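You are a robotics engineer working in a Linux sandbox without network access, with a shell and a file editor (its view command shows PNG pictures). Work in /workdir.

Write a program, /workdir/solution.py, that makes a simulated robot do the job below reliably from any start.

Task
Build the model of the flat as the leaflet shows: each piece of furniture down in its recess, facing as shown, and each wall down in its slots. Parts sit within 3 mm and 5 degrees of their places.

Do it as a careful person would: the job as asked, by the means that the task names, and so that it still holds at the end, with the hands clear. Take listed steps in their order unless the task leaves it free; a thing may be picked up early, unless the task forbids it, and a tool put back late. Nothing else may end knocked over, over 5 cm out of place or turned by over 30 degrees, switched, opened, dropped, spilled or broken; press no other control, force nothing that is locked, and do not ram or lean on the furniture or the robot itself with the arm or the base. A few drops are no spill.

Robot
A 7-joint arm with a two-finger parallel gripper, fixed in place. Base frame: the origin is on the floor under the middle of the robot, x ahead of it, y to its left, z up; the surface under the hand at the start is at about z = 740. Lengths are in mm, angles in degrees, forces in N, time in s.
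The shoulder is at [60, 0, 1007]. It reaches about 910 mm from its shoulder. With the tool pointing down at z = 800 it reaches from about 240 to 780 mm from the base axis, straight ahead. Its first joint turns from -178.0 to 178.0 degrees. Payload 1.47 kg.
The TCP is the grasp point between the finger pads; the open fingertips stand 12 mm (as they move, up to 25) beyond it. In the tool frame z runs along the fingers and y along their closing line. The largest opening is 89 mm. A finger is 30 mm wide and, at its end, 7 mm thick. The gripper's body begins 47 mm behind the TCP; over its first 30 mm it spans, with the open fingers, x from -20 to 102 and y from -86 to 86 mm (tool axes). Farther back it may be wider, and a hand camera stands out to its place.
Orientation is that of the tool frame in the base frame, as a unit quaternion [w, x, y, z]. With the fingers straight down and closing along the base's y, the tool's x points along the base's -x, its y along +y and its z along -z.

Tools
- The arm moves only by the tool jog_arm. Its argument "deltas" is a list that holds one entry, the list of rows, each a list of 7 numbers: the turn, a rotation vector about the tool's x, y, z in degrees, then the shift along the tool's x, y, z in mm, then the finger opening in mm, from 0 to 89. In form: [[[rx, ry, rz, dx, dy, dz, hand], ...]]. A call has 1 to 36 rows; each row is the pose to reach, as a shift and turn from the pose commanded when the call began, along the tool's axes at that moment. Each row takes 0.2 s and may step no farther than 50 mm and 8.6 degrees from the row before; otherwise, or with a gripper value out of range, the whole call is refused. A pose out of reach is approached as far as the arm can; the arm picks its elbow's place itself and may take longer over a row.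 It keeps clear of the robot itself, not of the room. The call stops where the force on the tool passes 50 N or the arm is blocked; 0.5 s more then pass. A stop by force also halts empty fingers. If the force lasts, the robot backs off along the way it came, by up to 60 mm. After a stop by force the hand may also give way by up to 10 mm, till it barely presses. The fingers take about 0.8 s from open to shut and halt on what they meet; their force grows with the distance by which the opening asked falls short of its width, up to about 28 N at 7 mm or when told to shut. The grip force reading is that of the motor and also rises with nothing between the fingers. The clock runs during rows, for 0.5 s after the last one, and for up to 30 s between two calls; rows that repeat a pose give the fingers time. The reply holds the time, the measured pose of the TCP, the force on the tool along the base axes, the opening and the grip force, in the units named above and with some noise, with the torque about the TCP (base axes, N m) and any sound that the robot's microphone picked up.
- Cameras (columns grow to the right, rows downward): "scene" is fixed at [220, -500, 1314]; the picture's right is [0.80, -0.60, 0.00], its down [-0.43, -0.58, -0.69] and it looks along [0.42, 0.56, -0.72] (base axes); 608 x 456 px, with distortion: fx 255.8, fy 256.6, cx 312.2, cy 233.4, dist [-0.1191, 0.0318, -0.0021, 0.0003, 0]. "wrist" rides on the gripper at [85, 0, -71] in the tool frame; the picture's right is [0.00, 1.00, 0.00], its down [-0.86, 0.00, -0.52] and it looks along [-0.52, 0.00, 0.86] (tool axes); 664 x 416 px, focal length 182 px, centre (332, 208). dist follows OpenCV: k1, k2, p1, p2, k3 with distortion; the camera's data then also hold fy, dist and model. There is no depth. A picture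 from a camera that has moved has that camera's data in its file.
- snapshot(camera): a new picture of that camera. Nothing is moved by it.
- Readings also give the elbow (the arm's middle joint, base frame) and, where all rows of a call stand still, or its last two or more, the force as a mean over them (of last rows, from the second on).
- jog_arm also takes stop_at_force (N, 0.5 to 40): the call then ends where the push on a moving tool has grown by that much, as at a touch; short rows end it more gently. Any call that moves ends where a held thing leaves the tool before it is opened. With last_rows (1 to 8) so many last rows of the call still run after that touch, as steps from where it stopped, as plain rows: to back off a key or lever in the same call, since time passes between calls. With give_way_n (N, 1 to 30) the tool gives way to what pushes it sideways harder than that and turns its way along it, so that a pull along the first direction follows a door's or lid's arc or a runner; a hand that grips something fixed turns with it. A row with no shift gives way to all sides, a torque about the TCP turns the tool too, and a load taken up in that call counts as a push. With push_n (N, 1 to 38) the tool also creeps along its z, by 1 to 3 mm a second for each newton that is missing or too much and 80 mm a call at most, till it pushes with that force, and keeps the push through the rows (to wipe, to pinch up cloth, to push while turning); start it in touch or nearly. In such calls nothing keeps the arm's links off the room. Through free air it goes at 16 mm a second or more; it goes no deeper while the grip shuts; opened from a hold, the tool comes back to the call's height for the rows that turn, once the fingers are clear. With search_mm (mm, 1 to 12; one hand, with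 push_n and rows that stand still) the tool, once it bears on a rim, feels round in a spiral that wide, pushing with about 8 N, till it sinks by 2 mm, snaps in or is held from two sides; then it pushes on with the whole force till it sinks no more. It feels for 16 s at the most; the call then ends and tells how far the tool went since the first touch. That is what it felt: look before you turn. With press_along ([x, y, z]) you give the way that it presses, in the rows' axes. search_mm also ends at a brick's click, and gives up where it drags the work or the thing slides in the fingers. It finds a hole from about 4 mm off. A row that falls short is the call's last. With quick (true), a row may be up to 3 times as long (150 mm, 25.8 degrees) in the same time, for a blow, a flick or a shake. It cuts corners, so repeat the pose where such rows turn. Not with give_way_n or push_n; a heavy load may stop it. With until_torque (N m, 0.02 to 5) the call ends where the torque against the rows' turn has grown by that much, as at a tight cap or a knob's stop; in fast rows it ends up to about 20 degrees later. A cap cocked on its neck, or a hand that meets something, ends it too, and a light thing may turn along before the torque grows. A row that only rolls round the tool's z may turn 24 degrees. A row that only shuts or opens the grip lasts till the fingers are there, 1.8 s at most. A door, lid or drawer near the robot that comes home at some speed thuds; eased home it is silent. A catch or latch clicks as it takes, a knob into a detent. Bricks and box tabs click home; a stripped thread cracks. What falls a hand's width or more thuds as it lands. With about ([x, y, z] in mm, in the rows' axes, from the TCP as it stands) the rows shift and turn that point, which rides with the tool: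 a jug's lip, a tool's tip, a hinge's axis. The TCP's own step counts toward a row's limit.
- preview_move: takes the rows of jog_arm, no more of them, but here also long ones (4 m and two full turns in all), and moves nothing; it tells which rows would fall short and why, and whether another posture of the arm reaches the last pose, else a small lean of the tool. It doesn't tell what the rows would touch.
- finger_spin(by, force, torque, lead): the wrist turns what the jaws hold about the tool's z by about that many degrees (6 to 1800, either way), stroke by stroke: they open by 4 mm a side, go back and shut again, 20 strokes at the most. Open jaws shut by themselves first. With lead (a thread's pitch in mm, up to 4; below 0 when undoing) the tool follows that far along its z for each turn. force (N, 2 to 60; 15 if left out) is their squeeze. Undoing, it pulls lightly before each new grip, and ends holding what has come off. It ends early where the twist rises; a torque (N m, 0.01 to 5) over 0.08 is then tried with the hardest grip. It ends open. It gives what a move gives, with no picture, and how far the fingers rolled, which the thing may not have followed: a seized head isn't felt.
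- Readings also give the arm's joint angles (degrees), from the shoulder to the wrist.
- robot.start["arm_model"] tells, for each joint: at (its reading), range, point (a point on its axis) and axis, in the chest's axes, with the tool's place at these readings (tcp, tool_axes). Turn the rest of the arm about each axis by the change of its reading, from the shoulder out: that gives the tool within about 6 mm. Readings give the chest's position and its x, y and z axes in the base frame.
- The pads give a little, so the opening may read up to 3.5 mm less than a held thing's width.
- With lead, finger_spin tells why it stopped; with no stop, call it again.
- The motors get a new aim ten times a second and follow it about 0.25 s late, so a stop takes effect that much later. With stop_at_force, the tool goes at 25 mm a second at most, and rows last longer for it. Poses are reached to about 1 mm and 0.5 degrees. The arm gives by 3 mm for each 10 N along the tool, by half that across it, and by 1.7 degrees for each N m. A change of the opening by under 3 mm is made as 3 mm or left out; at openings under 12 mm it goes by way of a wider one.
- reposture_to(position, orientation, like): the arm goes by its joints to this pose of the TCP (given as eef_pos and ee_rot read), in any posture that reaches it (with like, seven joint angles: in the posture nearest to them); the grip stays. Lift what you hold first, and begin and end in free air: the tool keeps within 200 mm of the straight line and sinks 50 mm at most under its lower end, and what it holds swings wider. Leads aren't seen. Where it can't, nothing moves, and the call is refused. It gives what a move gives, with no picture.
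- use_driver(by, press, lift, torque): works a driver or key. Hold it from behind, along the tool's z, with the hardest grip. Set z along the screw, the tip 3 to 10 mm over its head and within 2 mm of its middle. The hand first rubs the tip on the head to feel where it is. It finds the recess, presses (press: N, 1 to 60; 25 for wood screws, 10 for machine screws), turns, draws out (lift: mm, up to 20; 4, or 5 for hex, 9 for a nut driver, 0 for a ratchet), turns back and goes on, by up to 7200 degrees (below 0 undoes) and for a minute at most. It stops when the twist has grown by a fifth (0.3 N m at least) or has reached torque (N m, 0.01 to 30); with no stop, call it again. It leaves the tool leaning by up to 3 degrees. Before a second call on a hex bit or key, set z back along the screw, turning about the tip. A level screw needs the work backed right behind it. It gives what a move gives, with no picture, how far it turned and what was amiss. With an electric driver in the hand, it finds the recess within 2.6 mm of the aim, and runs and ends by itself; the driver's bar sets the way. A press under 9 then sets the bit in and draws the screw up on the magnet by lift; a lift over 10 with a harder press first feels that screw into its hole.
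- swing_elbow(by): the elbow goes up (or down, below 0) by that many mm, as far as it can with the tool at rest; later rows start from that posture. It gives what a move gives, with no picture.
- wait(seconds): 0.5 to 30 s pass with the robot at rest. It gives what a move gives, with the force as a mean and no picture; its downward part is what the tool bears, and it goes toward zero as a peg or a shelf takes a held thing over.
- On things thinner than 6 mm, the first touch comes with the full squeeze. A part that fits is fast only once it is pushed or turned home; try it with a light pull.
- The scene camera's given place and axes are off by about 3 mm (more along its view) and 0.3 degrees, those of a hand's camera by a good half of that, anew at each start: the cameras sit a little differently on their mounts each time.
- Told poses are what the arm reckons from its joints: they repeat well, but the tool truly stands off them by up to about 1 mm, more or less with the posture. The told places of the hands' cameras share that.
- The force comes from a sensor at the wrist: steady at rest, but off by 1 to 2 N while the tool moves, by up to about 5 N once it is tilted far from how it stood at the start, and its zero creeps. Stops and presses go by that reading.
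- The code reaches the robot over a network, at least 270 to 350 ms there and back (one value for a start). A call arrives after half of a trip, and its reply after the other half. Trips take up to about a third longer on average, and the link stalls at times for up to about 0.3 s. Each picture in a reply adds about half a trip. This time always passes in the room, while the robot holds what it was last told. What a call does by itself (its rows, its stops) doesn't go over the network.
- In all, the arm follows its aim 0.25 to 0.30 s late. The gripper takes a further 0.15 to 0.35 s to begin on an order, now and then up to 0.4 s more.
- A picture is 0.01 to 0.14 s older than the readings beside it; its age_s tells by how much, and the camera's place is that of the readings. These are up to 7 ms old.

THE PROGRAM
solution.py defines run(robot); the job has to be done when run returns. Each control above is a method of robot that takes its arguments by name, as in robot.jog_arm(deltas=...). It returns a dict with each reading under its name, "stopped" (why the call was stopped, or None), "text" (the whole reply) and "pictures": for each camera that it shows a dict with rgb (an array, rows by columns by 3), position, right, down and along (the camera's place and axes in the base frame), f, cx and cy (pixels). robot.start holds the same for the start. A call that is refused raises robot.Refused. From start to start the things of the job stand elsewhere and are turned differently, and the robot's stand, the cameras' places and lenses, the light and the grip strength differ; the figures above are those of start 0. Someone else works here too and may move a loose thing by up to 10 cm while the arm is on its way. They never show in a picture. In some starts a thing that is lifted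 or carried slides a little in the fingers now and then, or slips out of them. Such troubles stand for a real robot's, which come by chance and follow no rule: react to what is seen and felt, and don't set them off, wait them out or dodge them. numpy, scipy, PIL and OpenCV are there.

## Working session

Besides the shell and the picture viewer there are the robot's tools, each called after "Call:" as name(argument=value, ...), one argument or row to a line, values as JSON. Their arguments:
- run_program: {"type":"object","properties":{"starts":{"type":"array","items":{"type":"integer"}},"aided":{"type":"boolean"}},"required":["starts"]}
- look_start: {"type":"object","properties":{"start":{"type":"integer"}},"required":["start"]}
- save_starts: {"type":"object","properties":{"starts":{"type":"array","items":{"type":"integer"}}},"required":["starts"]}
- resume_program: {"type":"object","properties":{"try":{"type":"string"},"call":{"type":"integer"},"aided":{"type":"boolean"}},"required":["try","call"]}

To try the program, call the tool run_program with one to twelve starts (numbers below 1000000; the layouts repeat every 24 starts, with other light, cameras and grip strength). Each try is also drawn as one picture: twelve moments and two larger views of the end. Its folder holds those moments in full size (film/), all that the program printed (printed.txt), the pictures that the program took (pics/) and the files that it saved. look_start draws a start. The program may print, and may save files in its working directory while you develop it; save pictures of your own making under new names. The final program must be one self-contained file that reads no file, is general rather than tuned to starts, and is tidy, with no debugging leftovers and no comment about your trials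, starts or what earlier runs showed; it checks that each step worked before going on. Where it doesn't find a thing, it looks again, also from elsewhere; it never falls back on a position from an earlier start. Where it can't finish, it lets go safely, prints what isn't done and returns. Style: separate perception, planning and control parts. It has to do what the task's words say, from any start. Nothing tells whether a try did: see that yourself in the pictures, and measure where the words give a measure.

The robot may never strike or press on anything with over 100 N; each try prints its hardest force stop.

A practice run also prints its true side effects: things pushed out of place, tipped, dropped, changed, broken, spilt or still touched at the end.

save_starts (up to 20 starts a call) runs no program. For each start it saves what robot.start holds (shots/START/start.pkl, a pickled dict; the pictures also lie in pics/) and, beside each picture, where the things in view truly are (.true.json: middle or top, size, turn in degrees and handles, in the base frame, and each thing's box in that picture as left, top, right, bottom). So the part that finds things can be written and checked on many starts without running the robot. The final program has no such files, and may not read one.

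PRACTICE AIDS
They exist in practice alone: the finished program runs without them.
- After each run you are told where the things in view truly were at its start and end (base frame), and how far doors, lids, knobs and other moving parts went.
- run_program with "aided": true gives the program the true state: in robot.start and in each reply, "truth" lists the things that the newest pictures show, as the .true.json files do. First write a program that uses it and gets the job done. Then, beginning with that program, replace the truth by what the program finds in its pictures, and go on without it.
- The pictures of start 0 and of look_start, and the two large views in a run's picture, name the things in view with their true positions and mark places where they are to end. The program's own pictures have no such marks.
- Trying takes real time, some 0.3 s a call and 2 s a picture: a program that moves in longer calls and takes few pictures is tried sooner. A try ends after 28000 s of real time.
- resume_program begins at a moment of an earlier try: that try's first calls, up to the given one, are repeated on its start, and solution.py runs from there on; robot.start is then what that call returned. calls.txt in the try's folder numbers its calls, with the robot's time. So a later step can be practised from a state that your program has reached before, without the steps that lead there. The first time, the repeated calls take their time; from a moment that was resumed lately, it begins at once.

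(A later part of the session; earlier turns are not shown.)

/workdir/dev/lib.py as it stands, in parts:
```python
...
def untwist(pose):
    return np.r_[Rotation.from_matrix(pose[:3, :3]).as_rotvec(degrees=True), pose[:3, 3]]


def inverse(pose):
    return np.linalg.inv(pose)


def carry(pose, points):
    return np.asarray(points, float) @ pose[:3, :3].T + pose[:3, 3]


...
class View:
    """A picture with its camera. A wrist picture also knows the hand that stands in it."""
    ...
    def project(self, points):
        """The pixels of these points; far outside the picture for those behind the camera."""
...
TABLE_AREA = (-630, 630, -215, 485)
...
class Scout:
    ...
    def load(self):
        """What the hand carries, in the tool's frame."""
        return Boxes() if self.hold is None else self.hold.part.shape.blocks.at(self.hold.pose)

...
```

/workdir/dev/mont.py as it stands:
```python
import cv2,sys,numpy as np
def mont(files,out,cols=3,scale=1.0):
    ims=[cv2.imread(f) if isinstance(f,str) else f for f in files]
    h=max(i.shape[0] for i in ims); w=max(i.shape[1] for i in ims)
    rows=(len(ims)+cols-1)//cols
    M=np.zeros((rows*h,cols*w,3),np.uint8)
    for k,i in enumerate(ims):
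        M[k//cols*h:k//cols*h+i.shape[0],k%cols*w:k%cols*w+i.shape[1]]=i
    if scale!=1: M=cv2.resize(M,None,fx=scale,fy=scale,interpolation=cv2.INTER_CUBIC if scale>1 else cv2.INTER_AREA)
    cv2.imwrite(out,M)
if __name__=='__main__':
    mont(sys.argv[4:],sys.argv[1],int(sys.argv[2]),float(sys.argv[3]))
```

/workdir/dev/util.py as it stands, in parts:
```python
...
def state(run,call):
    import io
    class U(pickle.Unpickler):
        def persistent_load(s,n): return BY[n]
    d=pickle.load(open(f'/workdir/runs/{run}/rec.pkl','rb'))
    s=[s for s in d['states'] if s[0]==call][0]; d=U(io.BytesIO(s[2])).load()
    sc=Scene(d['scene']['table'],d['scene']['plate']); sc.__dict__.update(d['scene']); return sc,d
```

```bash
cd /workdir; cat src/e_planning.py
```

```text
# ======================================================================================
# Planning: reach and routes
# ======================================================================================

SHOULDER = np.array([60.0, 0.0, 1007.0])
UPPER_ARM, FOREARM, HAND = np.array([52.5, 0, 293]), np.array([-77.5, 0, 342.5]), np.array([-76, 0, 247])


def tool_pose(position, bearing, tilt=0.0):
    """The hand pointing down with its camera toward `bearing`, then tilted so that the
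    fingers point that way too."""
    return shift(*position) @ turn(z=bearing) @ turn(x=180) @ turn(y=tilt)


def tool_at(joints):
    a, b, c, d, e, f, g = joints
    return (shift(*SHOULDER) @ turn(z=a) @ turn(y=b) @ turn(z=c) @ shift(*UPPER_ARM) @ turn(y=d)
            @ shift(*FOREARM) @ turn(z=e) @ turn(y=f) @ shift(*HAND) @ turn(z=g + 180))


def posture(tool, spare=6.0):
    """The joint angles for this pose with the elbow up, or None where it is out of reach."""
    upper, fore = np.linalg.norm(UPPER_ARM), np.linalg.norm(FOREARM)
    along = tool[:3, 2]
    flange = tool[:3, 3] - HAND[2] * along - SHOULDER
    forward = flange
    for _ in range(4):
        wrist = flange + HAND[0] * unit(forward - (forward @ along) * along)
        span, azimuth = np.linalg.norm(wrist), np.arctan2(wrist[1], wrist[0])
        at_shoulder, at_elbow = np.arccos(np.clip(
            [(upper ** 2 + span ** 2 - fore ** 2) / (2 * upper * span),
             (upper ** 2 + fore ** 2 - span ** 2) / (2 * upper * fore)], -1, 1))
        shoulder = np.arccos(wrist[2] / span) - at_shoulder - np.arcsin(UPPER_ARM[0] / upper)
        elbow = np.pi - at_elbow + np.arcsin(UPPER_ARM[0] / upper) - np.arcsin(FOREARM[0] / fore)
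        forward = np.r_[np.sin(shoulder + elbow) * np.array([np.cos(azimuth), np.sin(azimuth)]),
                        np.cos(shoulder + elbow)]
    azimuth, shoulder, elbow = np.degrees([azimuth, shoulder, elbow])
    hand = (turn(y=-shoulder - elbow) @ turn(z=-azimuth) @ tool)[:3, :3]
    swivel, bend, roll = np.degrees([np.arctan2(hand[1, 2], hand[0, 2]), np.arccos(np.clip(hand[2, 2], -1, 1)),
                                     np.arctan2(hand[2, 1], -hand[2, 0])])
    if span > upper + fore - spare or np.hypot(*wrist[:2]) < 90 or elbow > 172 or bend < 12 or abs(swivel) > 110:
        return None
    return np.array([azimuth, shoulder, 0.0, elbow, swivel, bend, wrap(roll + 180)])


def strain(joints):
    """A cost for postures near the arm's limits."""
    return max(0, abs(joints[6]) - 155) / 8 + max(0, 50 - joints[3]) / 15 + max(0, 25 - joints[5]) / 10


def line(start, goal, step=45.0, swing=8.0):
    """Poses from start to goal, straight and evenly spaced."""
    distance, angle = apart(start, goal)
    count = max(1, int(np.ceil(max(distance / step, angle / swing))))
    return [between(start, goal, (k + 1) / count) for k in range(count)]


def keeps_clear(poses, body, obstacles, margin):
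    """Whether the body keeps the margin all the way, or near the ends what those allow."""
    first, last = (body.at(pose).gap(obstacles, margin) - 0.5 for pose in (poses[0], poses[-1]))
    for pose in poses[1:-1]:
        need = min(margin, *(gap + 0.2 * sum(apart(pose, end)) * (margin > 10)
                             for gap, end in [(first, poses[0]), (last, poses[-1])]))
        if body.at(pose).gap(obstacles, margin + 1) < need:
            return False
    return True


def slide_is_clear(start, goal, body, obstacles):
    poses = [start] + line(start, goal, 12, 4)
    return (keeps_clear(poses, body, obstacles, 6)
            and all(posture(pose, 2) is not None for pose in poses[3::3]))


def swing_is_clear(first, last, body, obstacles):
    """The same for a move by the joints, from one posture to another."""
    count = int(np.abs(last - first) @ [3, 3, 1, 2, 1, 1, 1] / 10) + 3
    return keeps_clear([tool_at(joints) for joints in np.linspace(first, last, count)], body, obstacles, 22)


def perch(pose, height):
    """The pose lifted to a height, and drawn toward the arm as far as reach asks."""
    pose = raised(pose, max(0, height - pose[2, 3]))
    inward = unit((SHOULDER - pose[:3, 3]) * [1, 1, 0])
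    for distance in range(0, 200, 20):
        drawn = shift(*(distance * inward)) @ pose
        if posture(drawn) is not None:
            return drawn
    return None


def route(start, joints, goal, body, obstacles):
    """Legs from start to goal, each (straight, pose); the others go by the joints."""
    distance, angle = apart(start, goal)
    if distance < 130 and angle < 25 and slide_is_clear(start, goal, body, obstacles):
        return [(True, goal)]
    low = min(start[2, 3], goal[2, 3])
    for via_hub, height in itertools.product((False, True), low + np.array([0, 40, 80, 120, 160, 210, 270])):
        first, last = perch(start, height), perch(goal, height)
        if first is None or last is None:
            continue
        moved = [apart(a, b)[0] > 1 for a, b in [(start, first), (last, goal)]]
        stops = [posture(first) if moved[0] else joints, posture(last)]
        if via_hub:
            azimuth, roll = np.mean(stops, axis=0)[[0, 6]]
            stops.insert(1, np.array([azimuth, -22, 0, 125, 0, 77, roll]))
        if (all(swing_is_clear(a, b, body, obstacles) for a, b in zip(stops, stops[1:]))
                and slide_is_clear(start, first, body, obstacles) and slide_is_clear(last, goal, body, obstacles)):
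            return ([(True, first)] * moved[0] + [(False, tool_at(stops[1]))] * via_hub + [(False, last)]
                    + [(True, goal)] * moved[1])
    return None


# ======================================================================================
# Planning: places to look from
# ======================================================================================

def lookouts(points, distance, scene, wish, joints, *without):
    """Hand poses from which the points are seen, the best first.

    `wish` gives a cost for the direction from their middle to the camera.
    """
    point, options = points.mean(0), []
    for bearing, tilt, off, farther in itertools.product(
            range(0, 360, 15), range(-20, 51, 10), (19, 5), (1, 1.25, 1.6)):
        ahead = CAMERA[:3, 3] + distance * farther * turn(y=-off)[:3, 2]
        tool = tool_pose(point, bearing, tilt) @ shift(*-ahead)
        toward = unit(carry(tool, CAMERA[:3, 3]) - point)
        options.append((wish(toward) + 3 * (farther - 1) + abs(tilt) / 60 + (off < 19) / 4, tool))
    ranked = []
    for cost, tool in sorted(options, key=lambda option: option[0]):
        if len(ranked) > 150 or cost == np.inf:
            break
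        angles = posture(tool, 10)
        if angles is not None:
            ranked.append((cost + strain(angles) + abs(angles[6] - joints[6]) / 400, tool))
    obstacles, screens, hand = scene.obstacles() + scene.unsure(), scene.screens(*without), hand_boxes(WIDEST)
    for _, tool in sorted(ranked, key=lambda option: option[0]):
        if (hand.at(tool).gap(obstacles, 30) > 22
                and not screens.hide(points, carry(tool, CAMERA[:3, 3])).any()):
            yield tool


def from_above(toward):
    return 4 * (1 - toward[2])


def from_side(direction, slant):
    """The wish to look from this level direction, slanting by this much from the vertical."""
    best = np.sin(np.radians(slant)) * unit(direction) + np.cos(np.radians(slant)) * UP
    return lambda toward: 4 * np.linalg.norm(toward - best)


def either_side(direction, slant):
    near, far = from_side(direction, slant), from_side(-direction, slant)
    return lambda toward: min(near(toward), far(toward) + 0.5)


def squarely_from(direction):
    """The wish to see an upright face well, or not at all."""
    wish = from_side(direction, 50)
    return lambda toward: wish(toward) if toward @ direction > 0.42 else np.inf


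# ======================================================================================
# Planning: grasps and goals
# ======================================================================================

@dataclass
class Move:
    """How to take a part and where to put it.

    `grip` is the tool's pose in the part's frame. A far part is taken with the hand askew, in
    the pose `approach`, and turns into the grip as the fingers shut. The hand comes from the
    direction `way`, which is straight up unless the part leans. The pads end up `width` apart,
    and need `span` to pass the part.
    """
    part: Part
    grip: np.ndarray
    approach: np.ndarray
    way: np.ndarray
    width: float
    span: float
    cost: float
    opening: float = WIDEST
    goal: np.ndarray = None
    seat: np.ndarray = None

    @property
    def skew(self):
        return apart(self.grip, self.approach)[1]

    @property
    def rescues_wall(self):
        return self.part.is_wall and self.seat is None

    def hover(self, pose, opening):
        """The tool's pose over the part, from which it comes down."""
        tool = pose @ self.approach
        top = (carry(pose, self.part.shape.hull.corners()) @ self.way).max()
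        return shift(*self.way * (top + 10 - (finger_boxes(opening).at(tool).corners() @ self.way).min())) @ tool


GRIP_LIMIT = 82.0
# A lean of the hand is a tilt about the closing line, a roll across it and a turn about the vertical.
UPRIGHT_LEANS = [(tilt, 0, 0) for tilt in (0, 10, -10, 20, -20)]
STEEP_LEANS = [(tilt, 0, 0) for tilt in (0, 15, -15, -25, 30, 40, 50, 65)]
FAR_LEANS = list(itertools.product((0, 20, 35, 50), (0, -8, 8, -15, 15), (0, -25, 25)))
WALL_LEANS = list(itertools.product((0, -20, 20, -45, 45), (0, -12, 12, -24, 24, -35, 35), [0]))


def grip_frames(part, pose, from_any_side):
    """For each line along which the pads may close on the part and each side that the hand may
    come from: a frame with y along that line and z to that side, and the part's size in it."""
    up, shape = pose[2, :3], part.shape
    yaws = np.arange(0, 360, 30) + np.degrees(np.arctan2(up[1], up[0])) if part.is_round else range(0, 360, 90)
    sides = [way[2, :3] for way in FLAT_WAYS if way[2, :3] @ up > -0.5] if from_any_side else [up]
    for closing, up in itertools.product([turn(z=yaw)[:3, 0] for yaw in yaws] + [UP, -UP], sides):
        if abs(closing @ up) < 0.75:
            frame, along = np.eye(4), unit(np.cross(closing, up))
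            frame[:3, :3] = np.c_[along, closing, np.cross(along, closing)]
            corners = shape.hull.corners() @ frame[:3, :3]
            low, high = corners.min(0), corners.max(0)
            size = high - low
            if part.is_round and closing[2] == 0:
                size[1] = shape.size[1]
            yield frame @ shift(*(low + high)[:2] / 2, low[2]), size


def squared(in_hand, part):
    """A part's pose in the hand, once the pads have set its faces square to themselves."""
    across = in_hand[1, :3]
    across = across * [1, 1, 0] if part.is_round and abs(across[2]) < 0.7 else np.eye(3)[np.abs(across).argmax()] * across
    correction = turn(*np.degrees(np.cross(in_hand[:3, :3] @ unit(across), [0, 1, 0])))
    pivot = np.array([0, 0, 10.0])
    return shift(*pivot) @ correction @ shift(*-pivot) @ in_hand


PAD = np.array(list(itertools.product(spread(-15, 15, 3), [0], spread(-33, 0, 3))))


def pad_contact(shape, tip):
    """How pads with their tips at this pose meet the part: how far apart they are then, how far
    off its middle, on what area both bear, and round which point."""
    points, axis, solid = carry(tip, PAD), np.abs(tip[:3, 1]).argmax(), shape.spans[:len(shape.blocks)]
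    under = np.delete((points[:, None] > solid[..., 0]) & (points[:, None] < solid[..., 1]), axis, 2).all(2)
    low, high = np.where(under, solid[:, axis, 0], 1e3).min(1), np.where(under, solid[:, axis, 1], -1e3).max(1)
    both = under.any(1) & (low < low.min() + 0.6) & (high > high.max() - 0.6)
    across = ((low.min() + high.max()) / 2 - shape.hull.centres[0, axis]) * np.sign(tip[axis, 1])
    return high.max() - low.min(), across, 9.0 * both.sum(), points[both].sum(0) / max(1, both.sum())


def grip_places(part, base, size, tilt, roll, sunk):
    """Where along a grip frame and how high the fingertips may be: `sunk` above the underside at least."""
    length, width, tall = size
    lowest = sunk + 3 + np.abs(np.sin(np.radians([tilt, roll]))) @ [15, width / 2 + 16]
    heights = {max(lowest, tall - depth) for depth in ((30, 20) if part.is_wall else (45, 32, 18))}
    if sunk or roll and not part.is_wall:
        steps = [step for step in (12, 24, 40, 60, 80, 100) if step <= length / 2 - (30 if part.is_wall else 12)]
    else:
        steps = np.linspace(0, length / 2, 9)[1:]
    balance = carry(inverse(base), part.shape.weight_point)[0] if part.is_wall else 0
    return itertools.product([balance] + [side * step for step in steps for side in (-1, 1)], heights)


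def grips(part, pose, leans, sunk):
    """The ways to take a part, the cheapest first. One that is to be `sunk` is taken at its widest."""
    shape, found = part.shape, []
    for (base, size), (tilt, roll, yaw) in itertools.product(grip_frames(part, pose, leans is WALL_LEANS), leans):
        way = (pose @ base)[:3, 2]
        for offset, height in grip_places(part, base, size, tilt, roll, sunk) if size[1] <= GRIP_LIMIT else []:
            tip = base @ tool_pose((offset, 0, height), 0, tilt)
            width, across, area, middle = pad_contact(shape, tip)
            span, grip = size[1] + 2 * abs(across), tip @ shift(0, across, -tip_reach(width))
            if (area < (170 if sunk else 100) or span > GRIP_LIMIT or sunk and span > width + 1
                    or hand_boxes(width + 6).at(grip).gap(shape.blocks, 2) < 1.5):
                continue
            cost = (abs(tilt) / 12 + abs(roll) / 4 + abs(yaw) / 10 + 6 * (1 - way[2]) + 250 / area
                    + 2.5 * (width > size[0] + 1) + (span - width) / 6
                    + np.linalg.norm(((middle - shape.weight_point) @ base[:3, :3])[:2]) / 15)
            pads = base @ shift(*carry(inverse(base), middle))
            approach = pads @ turn(z=yaw) @ turn(x=roll) @ inverse(pads) @ grip
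            found.append(Move(part, grip, approach, way, width, span, cost))
    return sorted(found, key=lambda move: move.cost)


def first_look(move, pose, height):
    """Where the hand looks at a part from before it comes down. A wall's end has to show."""
    tool = move.hover(pose, move.opening)
    if move.part.is_wall:
        tool, end = raised(tool, max(15, height - tool[2, 3])), move.part.shape.high[0]
        along = pose[:3, 0] * np.sign(pose[:3, 0] @ tool[:3, 0])
        camera = (carry(tool, CAMERA[:3, 3]) - pose[:3, 3]) @ along
        places = [shift(*along * way) @ tool for way in (max(0, end + 10 - camera), 30 - end - camera)]
        tool = next((place for place in places if posture(place) is not None), tool)
    return perch(tool, height)


def approach_cost(start, tool, openings, obstacles, least):
    """The cost of coming straight from the start to this pose, and the best of the openings for it."""
    angles = posture(tool)
    if angles is None or posture(start) is None:
        return np.inf, None
    best, poses = (np.inf, None), [start] + line(start, tool, 20)
    for rank, opening in enumerate(openings):
        hand = hand_boxes(opening)
        gap = min(hand.at(pose).gap(obstacles, 8) for pose in poses)
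        if gap >= least:
            best = min(best, (strain(angles) + 0.3 * rank + (8 - gap) / 4, opening))
        if gap >= 8:
            break
    return best


def plan_move(part, scene, goals, leans, sunk=0.0, without=()):
    """The cheapest way to take a loose part to one of the goals, each (cost, pose)."""
    pose, best = scene.loose[part], None
    things, floors = scene.parts(part, *without) + scene.stands().grown(4), scene.floors()
    room = min(4, part.shape.hull.at(pose).gap(things, 10) - 6)
    for move in grips(part, pose, leans, sunk):
        limit = np.inf if best is None else best.cost
        if move.cost >= limit:
            break
        tool, closed = pose @ move.approach, hand_boxes(move.width)
        if posture(tool) is None or closed.at(tool).gap(floors, 3) < 2:
            continue
        openings = sorted({min(WIDEST, move.span + (0.4 if part.is_wall else 0.8) * move.skew + more) for more in (18, 12, 8)}, reverse=True)
        openings = [opening for opening in openings if hand_boxes(opening).at(tool).gap(floors, 3) > 1]
        if not openings or move.skew > 1 and not part.is_wall and (
                openings[-1] == WIDEST or part.shape.hull.at(tool @ inverse(move.grip)).gap(things, 5) < room):
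            continue
        cost, opening = approach_cost(move.hover(pose, move.width), tool, openings, things + floors.grown([0, 0, -6]), 2)
        cost += 10 * (part.is_wall and posture(raised(tool, 115)) is None)
        cost += sum(5 * max(0, 1 - sum(apart(tool, mishap)) / 60) for mishap in scene.mishaps)
        for goal_cost, goal in goals:
            if move.cost + cost + goal_cost >= limit:
                break
            end = goal @ move.grip
            if end[2, 2] > (0.05 if part.is_wall else -0.4) or closed.at(end).gap(floors, 3) < 2:
                continue
            last, _ = approach_cost(raised(end, 115 if part.is_wall else 45), end,
                                    [min(WIDEST, move.width + 7)], things, 1.5)
            if move.cost + cost + goal_cost + last < limit:
                limit = move.cost + cost + goal_cost + last
                best = replace(move, cost=limit, opening=opening, goal=goal)
    return best


def plan_install(part, scene, without=()):
    goals = [(0.0, scene.plate @ seat) for seat in part.seats()]
    move = plan_move(part, scene, goals, UPRIGHT_LEANS, part.depth, without)
    return move and replace(move, seat=inverse(scene.plate) @ move.goal)


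def way_in(part, seat, scene):
    """How far to the side a part comes down to keep off its neighbours, and from what height."""
    others = scene.parts(part).at(inverse(scene.plate))
    body = part.shape.hull.at(raised(seat, part.depth + 3))
    side = min(itertools.product((0, -2, 2, -4, 4), repeat=2),
               key=lambda xy: 0.1 * np.hypot(*xy) - body.at(shift(*xy)).gap(others, 5))
    height = next(up for up in range(30, 300, 10) if body.at(shift(*side, up)).gap(others, 30) > 22)
    return np.array(side, float), height


def free_spots(things, scene, near, count=8):
    """Places on the table with room round them, within easy reach and near a pose; each with a cost."""
    probe, spots = Boxes.spanning((-1, 1, -1, 1, 0, 150)), []
    x0, x1, y0, y1 = np.add(TABLE_AREA, [50, -50, 50, -50])
    for x, y in itertools.product(spread(x0, x1, 25), spread(y0, y1, 25)):
        spot = scene.table @ shift(x, y, TABLE_TOP)
        reach = np.hypot(*(spot[:3, 3] - SHOULDER)[:2])
        room = probe.at(spot).gap(things, 90) if 300 < reach < 710 else 0
        if room > 28:
            cost = apart(spot, near)[0] / 200 + max(0, reach - 560) / 40 + max(0, y0 + 50 - y) / 25
            spots.append((cost + (90 - room) / 15, cost, spot))
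    chosen = []
    for _, cost, spot in sorted(spots, key=lambda option: option[0]):
        if len(chosen) < count and all(apart(spot, other)[0] > 60 for _, other in chosen):
            chosen.append((cost, spot))
    return chosen


def free_poses(part, scene, rests):
    """Poses on the table in which the part rests clear of everything, each with a cost."""
    things, poses = scene.screens(part), []
    for (cost, spot), yaw, rest in itertools.product(
            free_spots(things, scene, scene.loose[part]), range(0, 360, 30), rests):
        pose = spot @ turn(z=yaw) @ rest
        room = part.shape.hull.at(pose).gap(things, 50)
        if room > 12 and carry(inverse(scene.table) @ pose, part.shape.hull.corners())[:, 1].min() > TABLE_AREA[2] + 15:
            poses.append((cost + (50 - room) / 12, pose))
    return sorted(poses, key=lambda option: option[0])


def turns_left(shape, pose):
    """How many quarter turns in the hand it takes to stand the shape upright."""
    axis = np.abs(pose[2, :3]).argmax()
    if axis == 2:
        return 0 if pose[2, 2] > 0 else 2
    return 1 if shape.size[1 - axis] <= GRIP_LIMIT else 2


def plan_set_aside(part, scene, without=()):
    """A move to a free place on the table. A part that has fallen over gets nearer to upright if it can."""
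    turns = turns_left(part.shape, scene.loose[part])
    for wanted in sorted({max(0, turns - 1), turns}):
        rests = [resting(part.shape, way) for way in FLAT_WAYS if turns_left(part.shape, way) == wanted]
        if part.is_round:
            rests = [rest @ turn(z=yaw) for rest in rests for yaw in range(0, 360, 90)]
        goals = free_poses(part, scene, rests)
        for leans in (STEEP_LEANS, FAR_LEANS):
            move = plan_move(part, scene, goals, leans, without=without)
            if move:
                return move
    return None


def plan_rack(part, scene):
    """A move that puts a fallen wall into a free row of the rack: upright, or else on its end."""
    taken = [scene.racked[other][1, 3] for other in scene.in_rack() if other is not part]
    rows = [y for _, y in RACK_ROWS if all(abs(y - other) > 10 for other in taken)]
    things = scene.parts(part) + LEAFLET_BULK.at(scene.leaflet)
    for ways in ([np.eye(4)], [turn(y=90), turn(y=-90)]):
        goals = [(abs(x) / 30, scene.rack @ shift(x, y) @ turn(z=yaw) @ resting(part.shape, way))
                 for x, y, yaw, way in itertools.product((0, -25, 25, -50, 50), rows, (0, 180), ways)]
        goals = [(cost, goal) for cost, goal in goals if part.shape.hull.at(goal).gap(things, 15) > 12]
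        move = plan_move(part, scene, goals, WALL_LEANS)
        if move:
            return move
    return None


def plan_tidying(strays, scene):
    """A move that clears away the first of these parts that can be reached."""
    return next(filter(None, ((plan_rack if part.is_wall else plan_set_aside)(part, scene) for part in strays)), None)


def plan_next(part, scene, ready):
    """The next move toward seating a part: to its seat if it is `ready`, else to a better place,
    else a move that takes a neighbour out of the way."""
    def own_move(without=()):
        move = plan_install(part, scene, without) if ready else None
        return move or (None if part.is_wall else plan_set_aside(part, scene, without))

    move = own_move()
    neighbours = sorted((other for other in scene.loose if other is not part and not other.is_wall),
                        key=lambda other: apart(scene.loose[other], scene.loose[part])[0])
    for count in range(1, min(4, len(neighbours)) + 1):
        if move is None and own_move(neighbours[:count]):
            move = plan_tidying(neighbours[count - 1::-1], scene)
    return move
```

```bash
cd /workdir; sed -n 1,54p src/b_parts.py; sed -n 95,252p src/d_spotting.py
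```

```text
class Drum(Shape):
    """An upright cylinder with a top of another colour."""

    def __init__(self, radius, height, side, top, step=3.0):
        super().__init__([(colour, -radius, radius, -radius, radius, 0, height) for colour in (side, top)])
        stave = Boxes.spanning((-0.96 * radius, 0.96 * radius, -radius / 4, radius / 4, 0, height))
        self.blocks = sum((stave.at(turn(z=yaw)) for yaw in range(0, 180, 30)), Boxes())
        angles = spread(0, 2 * np.pi, step / radius)
        ring = np.c_[np.cos(angles), np.sin(angles), 0 * angles]
        self.edge_points = np.r_[radius * ring + height * UP, (radius - 0.4) * ring + 0.5 * UP]
        self.edge_ways = np.cross(UP, np.r_[ring, ring])
        self.edge_light = np.zeros_like(self.edge_ways)
        lid = self.face_points[self.face_normals[:, 2] > 0]
        lid = lid[np.hypot(lid[:, 0], lid[:, 1]) < radius - 1]
        levels = spread(0, height - 2, step)
        self.face_points = np.concatenate([lid, lid - height * UP] + [radius * ring + z * UP for z in levels])
        self.face_normals = np.concatenate([[UP] * len(lid), [-UP] * len(lid)] + [ring] * len(levels))
        self.face_colours = np.array([top] * len(lid) + [side] * (len(lid) + len(ring) * len(levels)))


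def cabinet(colour, length, depth, height, worktop=0.0, more=(), paint=()):
    x, y = length / 2, depth / 2
    blocks = [(colour, -x, x, -y, y, 0, height - worktop)]
    if worktop:
        blocks.append(("white", -x, x, -y, y, height - worktop, height))
    return Shape([*blocks, *more], paint)


class Wall(Shape):
    """A wall from its tabs (x0, x1), its door (x0, x1) and its windows (x0, x1, z0, z1).

    Its top is a dark strip within a thin white rim; the strip's edges are those that show.
    """

    def __init__(self, length, tabs, door=None, windows=()):
        end = length / 2
        spans = [(-end, end, TAB, 100)] if door is None else [
            (-end, door[0], TAB, 100), (*door, 91, 100), (door[1], end, TAB, 100)]
        spans += [(*tab, 0, TAB) for tab in tabs]
        paint = [("pane", x0, x1, -3, 3, z0, z1) for x0, x1, z0, z1 in windows]
        paint.append(("slate", 0.4 - end, end - 0.4, -2.6, 2.6, 99.5, 100))
        super().__init__([("white", x0, x1, -3, 3, z0, z1) for x0, x1, z0, z1 in spans], paint, step=4.0)
        points, ways = self.edge_points, self.edge_ways
        top = points[:, 2] > 99.9
        keep = np.where(top, (np.abs(points[:, :2]) < [end - 0.1, 2.9]).all(1), ways[:, 1] == 0)
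        self.edge_points, self.edge_ways = points[keep], ways[keep]
        self.edge_light = (np.abs(np.cross(UP, ways)) * np.sign(points) * top[:, None])[keep]


@dataclass(eq=False)
class Part:
    """A part of the kit, and where it belongs on the plate."""
    x, z = np.meshgrid(spread(part.shape.low[0] + 3, part.shape.high[0] - 3, 3), spread(30, 86, 4))
    points = np.c_[x.ravel(), 0 * x.ravel(), z.ravel()]
    colours, total, weight = part.shape.colour_at(points), 0.0, 1e-6
    for view in views:
        eye = carry(inverse(pose), view.eye)
        face = carry(pose, points + [0, 3 * np.sign(eye[1]), 0])
        seen = view.sees(face, screens)
        if seen.any():
            tones = read_pixels(view.tones, view.project(face[seen]))
            white, pane = likeness(tones, "white", True), likeness(tones, "pane", True)
            area = abs(eye[1]) / np.linalg.norm(eye - points[seen], axis=1) ** 3 * 1e5
            total += area @ np.select([colours[seen] == "pane", colours[seen] == ""],
                                      [pane - white, 1 - pane - 2 * white], 0)
            weight += area.sum()
    return total / weight


def sort_walls(walls, rack, rows, views):
    """Which of the walls stands in which row of the rack, and which way round."""
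    matches, poses = np.full((len(rows), len(walls)), -9.0), {}
    for (i, (length, y)), (j, part) in itertools.product(enumerate(rows), enumerate(walls)):
        if part.shape.size[0] == length:
            others = boards(rows[:i] + rows[i + 1:]).at(rack)
            ways = [rack @ shift(y=y) @ turn(z=yaw) for yaw in (0, 180)]
            matches[i, j], poses[i, j] = max(((openings_match(part, pose, views, others), pose) for pose in ways),
                                             key=lambda option: option[0])
    return {walls[j]: inverse(rack) @ poses[i, j] for i, j in zip(*linear_sum_assignment(-matches))}


def handles_show(part, pose, view, screens):
    """How clearly handles stand out on the long face that is turned to the camera, and at
    what height. None where that face isn't seen well."""
    across, height = np.array(part.handles)[:, 0], part.handles[0][1]
    (end, front, top), eye = part.shape.high, carry(inverse(pose), view.eye)
    lowest = min(z for z in (height, top - height) if z > 20) - 4
    xs, zs = spread(2 - end, end - 2, 0.7), np.arange(lowest - 20, height + 4.1, 0.5)
    x, z = np.meshgrid(xs, zs)
    points = carry(pose, np.stack([x, np.full_like(x, np.sign(eye[1]) * (front + 0.7)), z], -1))
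    if (abs(eye[1]) - front < 0.3 * np.linalg.norm(eye - height * UP)
            or not view.sees(points[::4, ::4].reshape(-1, 3), screens).all()):
        return None
    face, offsets = read_pixels(np.float32(view.rgb), view.project(points)), np.abs(xs[:, None] - across).min(1)
    contrast = ndimage.uniform_filter1d(face[:, offsets < 4].mean(1) - face[:, offsets > 6].mean(1), 5, axis=0)
    plain = zs < lowest - 4
    size = np.linalg.norm(contrast - np.median(contrast[plain], axis=0), axis=1)
    best = np.argmax(size * (zs > lowest))
    return size[best] / (1 + size[plain].mean()), zs[best]


def locate_plate(views, scene, held):
    """The plate's exact pose in these views, or None where it isn't about where it was."""
    screens = (scene.parts() + held).grown(1.5) + scene.stands()
    best = Fit(scene.plate)
    for x, y in [(0, 0), (3, 0), (-3, 0), (0, 3), (0, -3), (5, 5), (-5, 5), (5, -5), (-5, -5)]:
        fit = fit_pose(PLATE, scene.plate @ shift(x, y), views, [0.4, 0.4, 1, 3, 3, 1], screens, (4, 3, 2, 1.5))
        if fit.share > best.share + 0.05:
            best = fit
        if best.share > 0.85 or fit.count < 60:
            break
    log("  plate", untwist(inverse(scene.plate) @ best.pose), best.count, best.share)
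    if best.count < 60 and (best.count < 40 or best.share < 0.8):
        return scene.plate
    return best.pose if best.share > (0.5 if apart(best.pose, scene.plate)[0] < 1.5 else 0.6) else None


def find_moved_plate(views, scene):
    """The plate's pose by its rim, with what is seated on it, unless the known one fits about as well."""
    def fit_at(plate):
        screens = replace(scene, plate=plate).parts().grown(3) + scene.stands()
        return fit_pose(PLATE, plate, views, [0.01, 0.01, 3, 8, 8, 0.01], screens, (8, 6, 4, 2))

    x, y, _ = carry(inverse(scene.table), scene.plate[:3, 3])
    ground = Ground(views, scene.table, (x - 330, x + 330, y - 330, y + 330), scene.stands())
    rims = [raised(rim, PLATE_SIZE[2]) for rim in search(PLATE_RIM, ground, TABLE_TOP, Boxes(), 1)]
    known = fit_at(scene.plate)
    fits = [fit_at(rim @ turn(z=180 * (rim[:3, 0] @ scene.plate[:3, 0] < 0))) for rim in rims]
    log("  plate again", known.share, [(fit.count, fit.share) for fit in fits])
    return next((fit.pose for fit in fits if fit.count > 150 and fit.share > max(0.55, known.share + 0.15)), scene.plate)


def gripped_pose(part, pose, views, screens):
    """The pose of a part that has just been gripped. The views from the way down tell its
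    height, and the last one how the pads have shifted it."""
    if part.is_wall:
        return examine(part.shape, pose, views[-1:], screens, (0.01, 0.01, 2, 0.01, 2, 0.01), (3, 2, 1.5)).pose
    pose = examine(part.shape, pose, views, screens, (0.01, 0.01, 1, 2, 2, 1), (3, 2, 1.5)).pose
    return examine(part.shape, pose, views[-1:], screens, (0.01, 0.01, 2, 2, 2, 0.01), (3, 2, 1.5)).pose


def turned_pose(part, guesses, view, screens):
    """The pose in the hand of a part that was gripped askew, and may have turned in the fingers."""
    sightings = [examine(part.shape, view.tool @ guess, [view], screens, PROPPED) for guess in guesses]
    log("  turned", [(round(s.edges, 2), untwist(inverse(view.tool @ g) @ s.pose)) for s, g in zip(sightings, guesses)])
    return inverse(view.tool) @ max(sightings, key=lambda sighting: sighting.score).pose


# The ways in which a part may slide between the pads, the plainest first: how far it may turn
# and shift in the tool's frame, and from which steps (x, z, turn) to start looking.
SLIDES = [
    ((0.05, 0.05, 0.1, 0.05, 0.2, 6), [(0, z, 0) for z in (0, 3, 6, 10, 15)]),
    ((0.05, 0.05, 0.1, 4, 0.2, 0.05), [(0, 0, 0)]),
    ((0.05, 4, 0.1, 4, 0.2, 6), list(itertools.product((0, -4, 4), (0, 6), (0, -7, 7, -15, 15)))),
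]


class Hold:
    """A part in the hand: its pose in the tool's frame, kept up to date from the wrist camera."""

    def __init__(self, part, pose, opening, view, screens):
        self.part, self.pose, self.opening = part, pose, opening
        self.outline = as_seen(part.shape, view.tool @ pose, view, screens)
        log("  hold ref", len(self.outline.edge_points))

    def update(self, view, screens):
        """Follows a slide between the pads. Tells whether the part's pose in them is still known."""
        if len(self.outline.edge_points) < 15:
            return True
        pose = self._unmoved(view, screens) if self.part.is_wall else self._followed(view, screens)
        if pose is not None:
            fit = fit_pose(self.outline, pose, [view], (0.03, 0.01, 0.3, 0.01, 0.5, 0.01), screens, (2, 1.5), view.tool)
            self.pose = inverse(view.tool) @ fit.pose
        return pose is not None

    def _unmoved(self, view, screens):
        """A wall is seen edge on: a slide shows, but not which way it went."""
        pose = view.tool @ self.pose
        fit = fit_pose(self.outline, pose, [view], (0.3, 0.01, 0.3, 0.05, 0.5, 8), screens, (3, 2, 1.5), view.tool)
        drop = (fit.pose - pose)[:3, 3] @ view.tool[:3, 2]
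        log("  wall hold", drop, fit.share)
        return pose if abs(drop) < 2.5 and fit.share > 0.7 else None

    def _followed(self, view, screens):
        outline, count = self.outline, len(self.outline.edge_points)
        best = (tally(outline, view.tool @ self.pose, [view], screens), view.tool @ self.pose)
        for slack, steps in SLIDES:
            starts = [view.tool @ shift(x, 0, z) @ turn(y=angle) @ self.pose for x, z, angle in steps]
            poses = [fit_pose(outline, start, [view], slack, screens, frame=view.tool).pose for start in starts]
            other = max(((tally(outline, pose, [view], screens), pose) for pose in poses), key=lambda pair: pair[0])
            if other[0] > best[0] + 7 + 0.05 * count:
                log("  SLID", untwist(inverse(view.tool) @ other[1] @ inverse(self.pose))[[1, 3, 5]], best[0], other[0])
                best = other
        log("  hold", best[0], "of", count)
        return best[1] if best[0] > 0.1 * count else None


def examine_seat(part, seat, views, scene):
    """A sighting of a part about its seat, and whether it is down in it."""
    shape, screens = part.shape, scene.screens(part)
    down = examine(shape, seat, views, screens, (1 if part.is_wall else 0.01, 0.01, 2, 2, 2, 0.01))
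    tilts = [(0, 0), (0, 2), (0, -2)] if part.is_wall else [(0, 0), (10, 0), (-10, 0), (0, 4), (0, -4)]
    up = max((examine(shape, raised(seat, part.depth / (2 if any(tilt) else 1)) @ turn(*tilt), views, screens, PROPPED)
              for tilt in tilts), key=lambda sighting: sighting.edges)
    rise = carry(inverse(seat) @ up.pose, shape.hull.corners()[::2])[:, 2].max()
    offset = np.linalg.norm(carry(down.pose - seat, shape.hull.centres[0]))
    log("  seated", round(offset, 1), down.edges, down.colours, round(down.pixels), "up", round(rise, 1), up.edges)
    if up.edges > down.edges + 0.1 and rise > 0.75 * RECESS_DEPTH:
        return up, False
    return down, offset < 3.5 and (down.edges > 0.55 or down.score > 0.43)
```

```bash
cd /workdir; n=$(grep -n "slipped" runs/049_start88/log.txt | tail -1 | cut -d: -f1); sed -n "$((n-9)),\$p" runs/049_start88/log.txt | grep -v "  view\|in rack\|seated\|^[a-z ]*$" | cut -c1-150 | head -70
```

```text
  sight [-0.   -0.    0.35 -0.21 -0.42 -0.  ] 0.78 0.99
  sight [-0.    0.   -0.08 -0.01  0.39  0.  ] 0.8 0.99
  grip 6.0 of 6.0 [-0.1  -0.14  0.16] tilt 0.0 [ -1.21   0.   104.61]
  hold ref 44
  wall hold 0.03 0.98
    stop: stopped in row 3: the held thing left the tool; the commanded pose is now the measured one [-0.1 -0.1  0.1]
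TROUBLE the part slipped out of the fingers
  @call 637 cpu 115 wall 1146
  rack [(np.float64(0.71), np.float64(0.64)), (np.float64(0.84), np.float64(0.07)), (np.float64(0.34), np.float64(0.07))]
   places [(np.float64(0.58), 376.0, 434.0, 767.0)]
   fallen 0.81 0.86 0.14 28
   fallen 0.81 0.86 0.14 28
  found again balcony wall [-28.12   0.14  -0.67 514.75 416.95 762.95]
  move balcony wall aside 6.6
  grip 19.6 of 6.0 [ 0.01 -1.21  0.4 ] tilt 25.38 [ -9.62  -0.   103.12]
TROUBLE the fingers missed the balcony wall
  @call 658 cpu 146 wall 1215
  rack [(np.float64(0.87), np.float64(0.15)), (np.float64(0.87), np.float64(0.67)), (np.float64(0.44), np.float64(0.11))]
   places [(np.float64(0.53), 665.0, 432.0, 772.0)]
   fallen 0.59 0.85 0.13 27
   fallen 0.84 0.89 0.14 25
  found again balcony wall [-24.58   0.01  -0.64 514.42 416.91 762.21]
  move balcony wall aside 6.1
  grip 16.8 of 6.0 [-0.01 -0.33  0.47] tilt 12.63 [-19.5   0.  104.6]
TROUBLE the fingers missed the balcony wall
  @call 679 cpu 179 wall 1291
  rack [(np.float64(0.84), np.float64(0.11)), (np.float64(0.68), np.float64(0.61)), (np.float64(0.34), np.float64(0.1))]
   places [(np.float64(0.57), 374.0, 432.0, 772.0)]
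   fallen 0.8 0.82 0.15 19
   fallen 0.89 0.82 0.15 19
  found again balcony wall [-19.03   0.07  -0.69 514.75 417.39 760.9 ]
  move balcony wall aside 10.3
  grip 6.0 of 6.0 [ 1.16  0.21 -0.02] tilt 71.05 [-159.12    0.     39.66]
  hold ref 128
    stop: stopped in row 9: the force on the tool changed by as much as was asked; the commanded pose now lies on the ro [1.3 0.1 0.3]
  rack 0 -0.2 [1.3 0.1 0.3]
  @call 714 cpu 219 wall 1387
  found again balcony wall [ -0.01   0.    -1.14 511.9  418.87 747.61]
  move balcony wall seat 0.4
  sight [-0.   -0.    0.03 -0.37  0.08 -0.  ] 0.78 0.98
  sight [-0.   -0.   -0.02  0.   -0.1  -0.  ] 0.87 0.98
  grip 6.0 of 6.0 [ 0.04 -0.2   0.31] tilt 0.26 [ -1.21  -0.   104.61]
  hold ref 46
  wall hold 0.02 1.0
  wall hold -0.73 0.98
  plate [ 0.03  0.03  0.14  0.22 -0.24  0.07] 31 0.74
  wall hold 0.29 0.98
  plate [ 0.05  0.   -0.04 -0.   -0.48  0.15] 55 1.0
    stop: stopped in row 18: the force on the tool changed by as much as was asked; the commanded pose now lies on the r [ 0.1 -0.5  0. ]
  insert -0.4 [ 0.04  0.04  0.05 -0.35  0.09 -0.39] [-0.06 -0.21  0.71]
  @call 745 cpu 225 wall 1436
  move back wall seat 2.0
  sight [-0.   -0.    0.27 -1.63 -0.96 -0.  ] 0.75 0.98
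  sight [ 0.   -0.    0.04  0.   -0.02 -0.  ] 0.84 0.98
  grip 6.0 of 6.0 [ 0.11 -0.21  0.27] tilt 0.41 [24.   -0.   94.61]
  hold ref 42
  wall hold -0.13 1.0
  wall hold -0.55 0.98
  plate [-0.    0.01 -0.02 -0.14 -0.    0.02] 18 0.94
  wall hold -0.2 1.0
  plate [ 0.01 -0.03 -0.03  0.27  0.34 -0.05] 55 0.56
  insert -0.6 [ 0.16 -0.07  0.09  0.01 -0.48 -0.6 ] [-2.33  0.21  6.25]
```

```bash
cd /workdir; cat > dev/t51.py <<'E'
from util import *
ims=[]
for s in (85,88,81,87):
    run=f'049_start{s}'
    R=pickle.load(open(f'runs/{run}/rec.pkl','rb'))
    sc,d=state(run,R['states'][0][0])
    v=View(cam.load(f'runs/{run}/pics/000_scene.png'))
    xs=np.arange(-350,900,2.5); ys=np.arange(1050,-450,-2.5)
    X,Y=np.meshgrid(xs,ys)
    uv=v.project(np.stack([X,Y,0*X+740],-1)).astype('f4')
    im=cv2.remap(v.rgb[:,:,::-1].copy(),uv[...,0],uv[...,1],cv2.INTER_CUBIC)
    px=lambda p:(int((p[0]+350)/2.5),int((1050-p[1])/2.5))
    x0,x1,y0,y1=TABLE_AREA
    C=carry(sc.table,[[x0,y0,0],[x1,y0,0],[x1,y1,0],[x0,y1,0]])
    cv2.polylines(im,[np.array([px(c) for c in C])],True,(0,0,255),1)
    for x in range(-300,301,100):
        for y in range(-300,301,100): cv2.drawMarker(im,px((x,y)),(0,255,255) if x or y else (255,0,255),0,5)
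    ims.append(im); print(s,v.eye,untwist(sc.table)[2:5],untwist(inverse(sc.table)@sc.rack)[2:5])
cv2.imwrite('/tmp/a.png',np.hstack(ims))
E
python3 dev/t51.py
```

```text
85 [ 400.   650.  1474.1] [-44.9  366.27 366.58] [ -81.67 -344.58   -9.34]
88 [ 220. -500. 1314.] [-89.93 468.    -0.09] [ -91.06 -359.05   42.83]
81 [ 220. -500. 1474.] [-90.13 568.12 -50.5 ] [ -71.53 -337.44   71.  ]
87 [ 220.   650.  1314.1] [-44.84 365.57 437.06] [ -82.38 -338.34   12.74]
```

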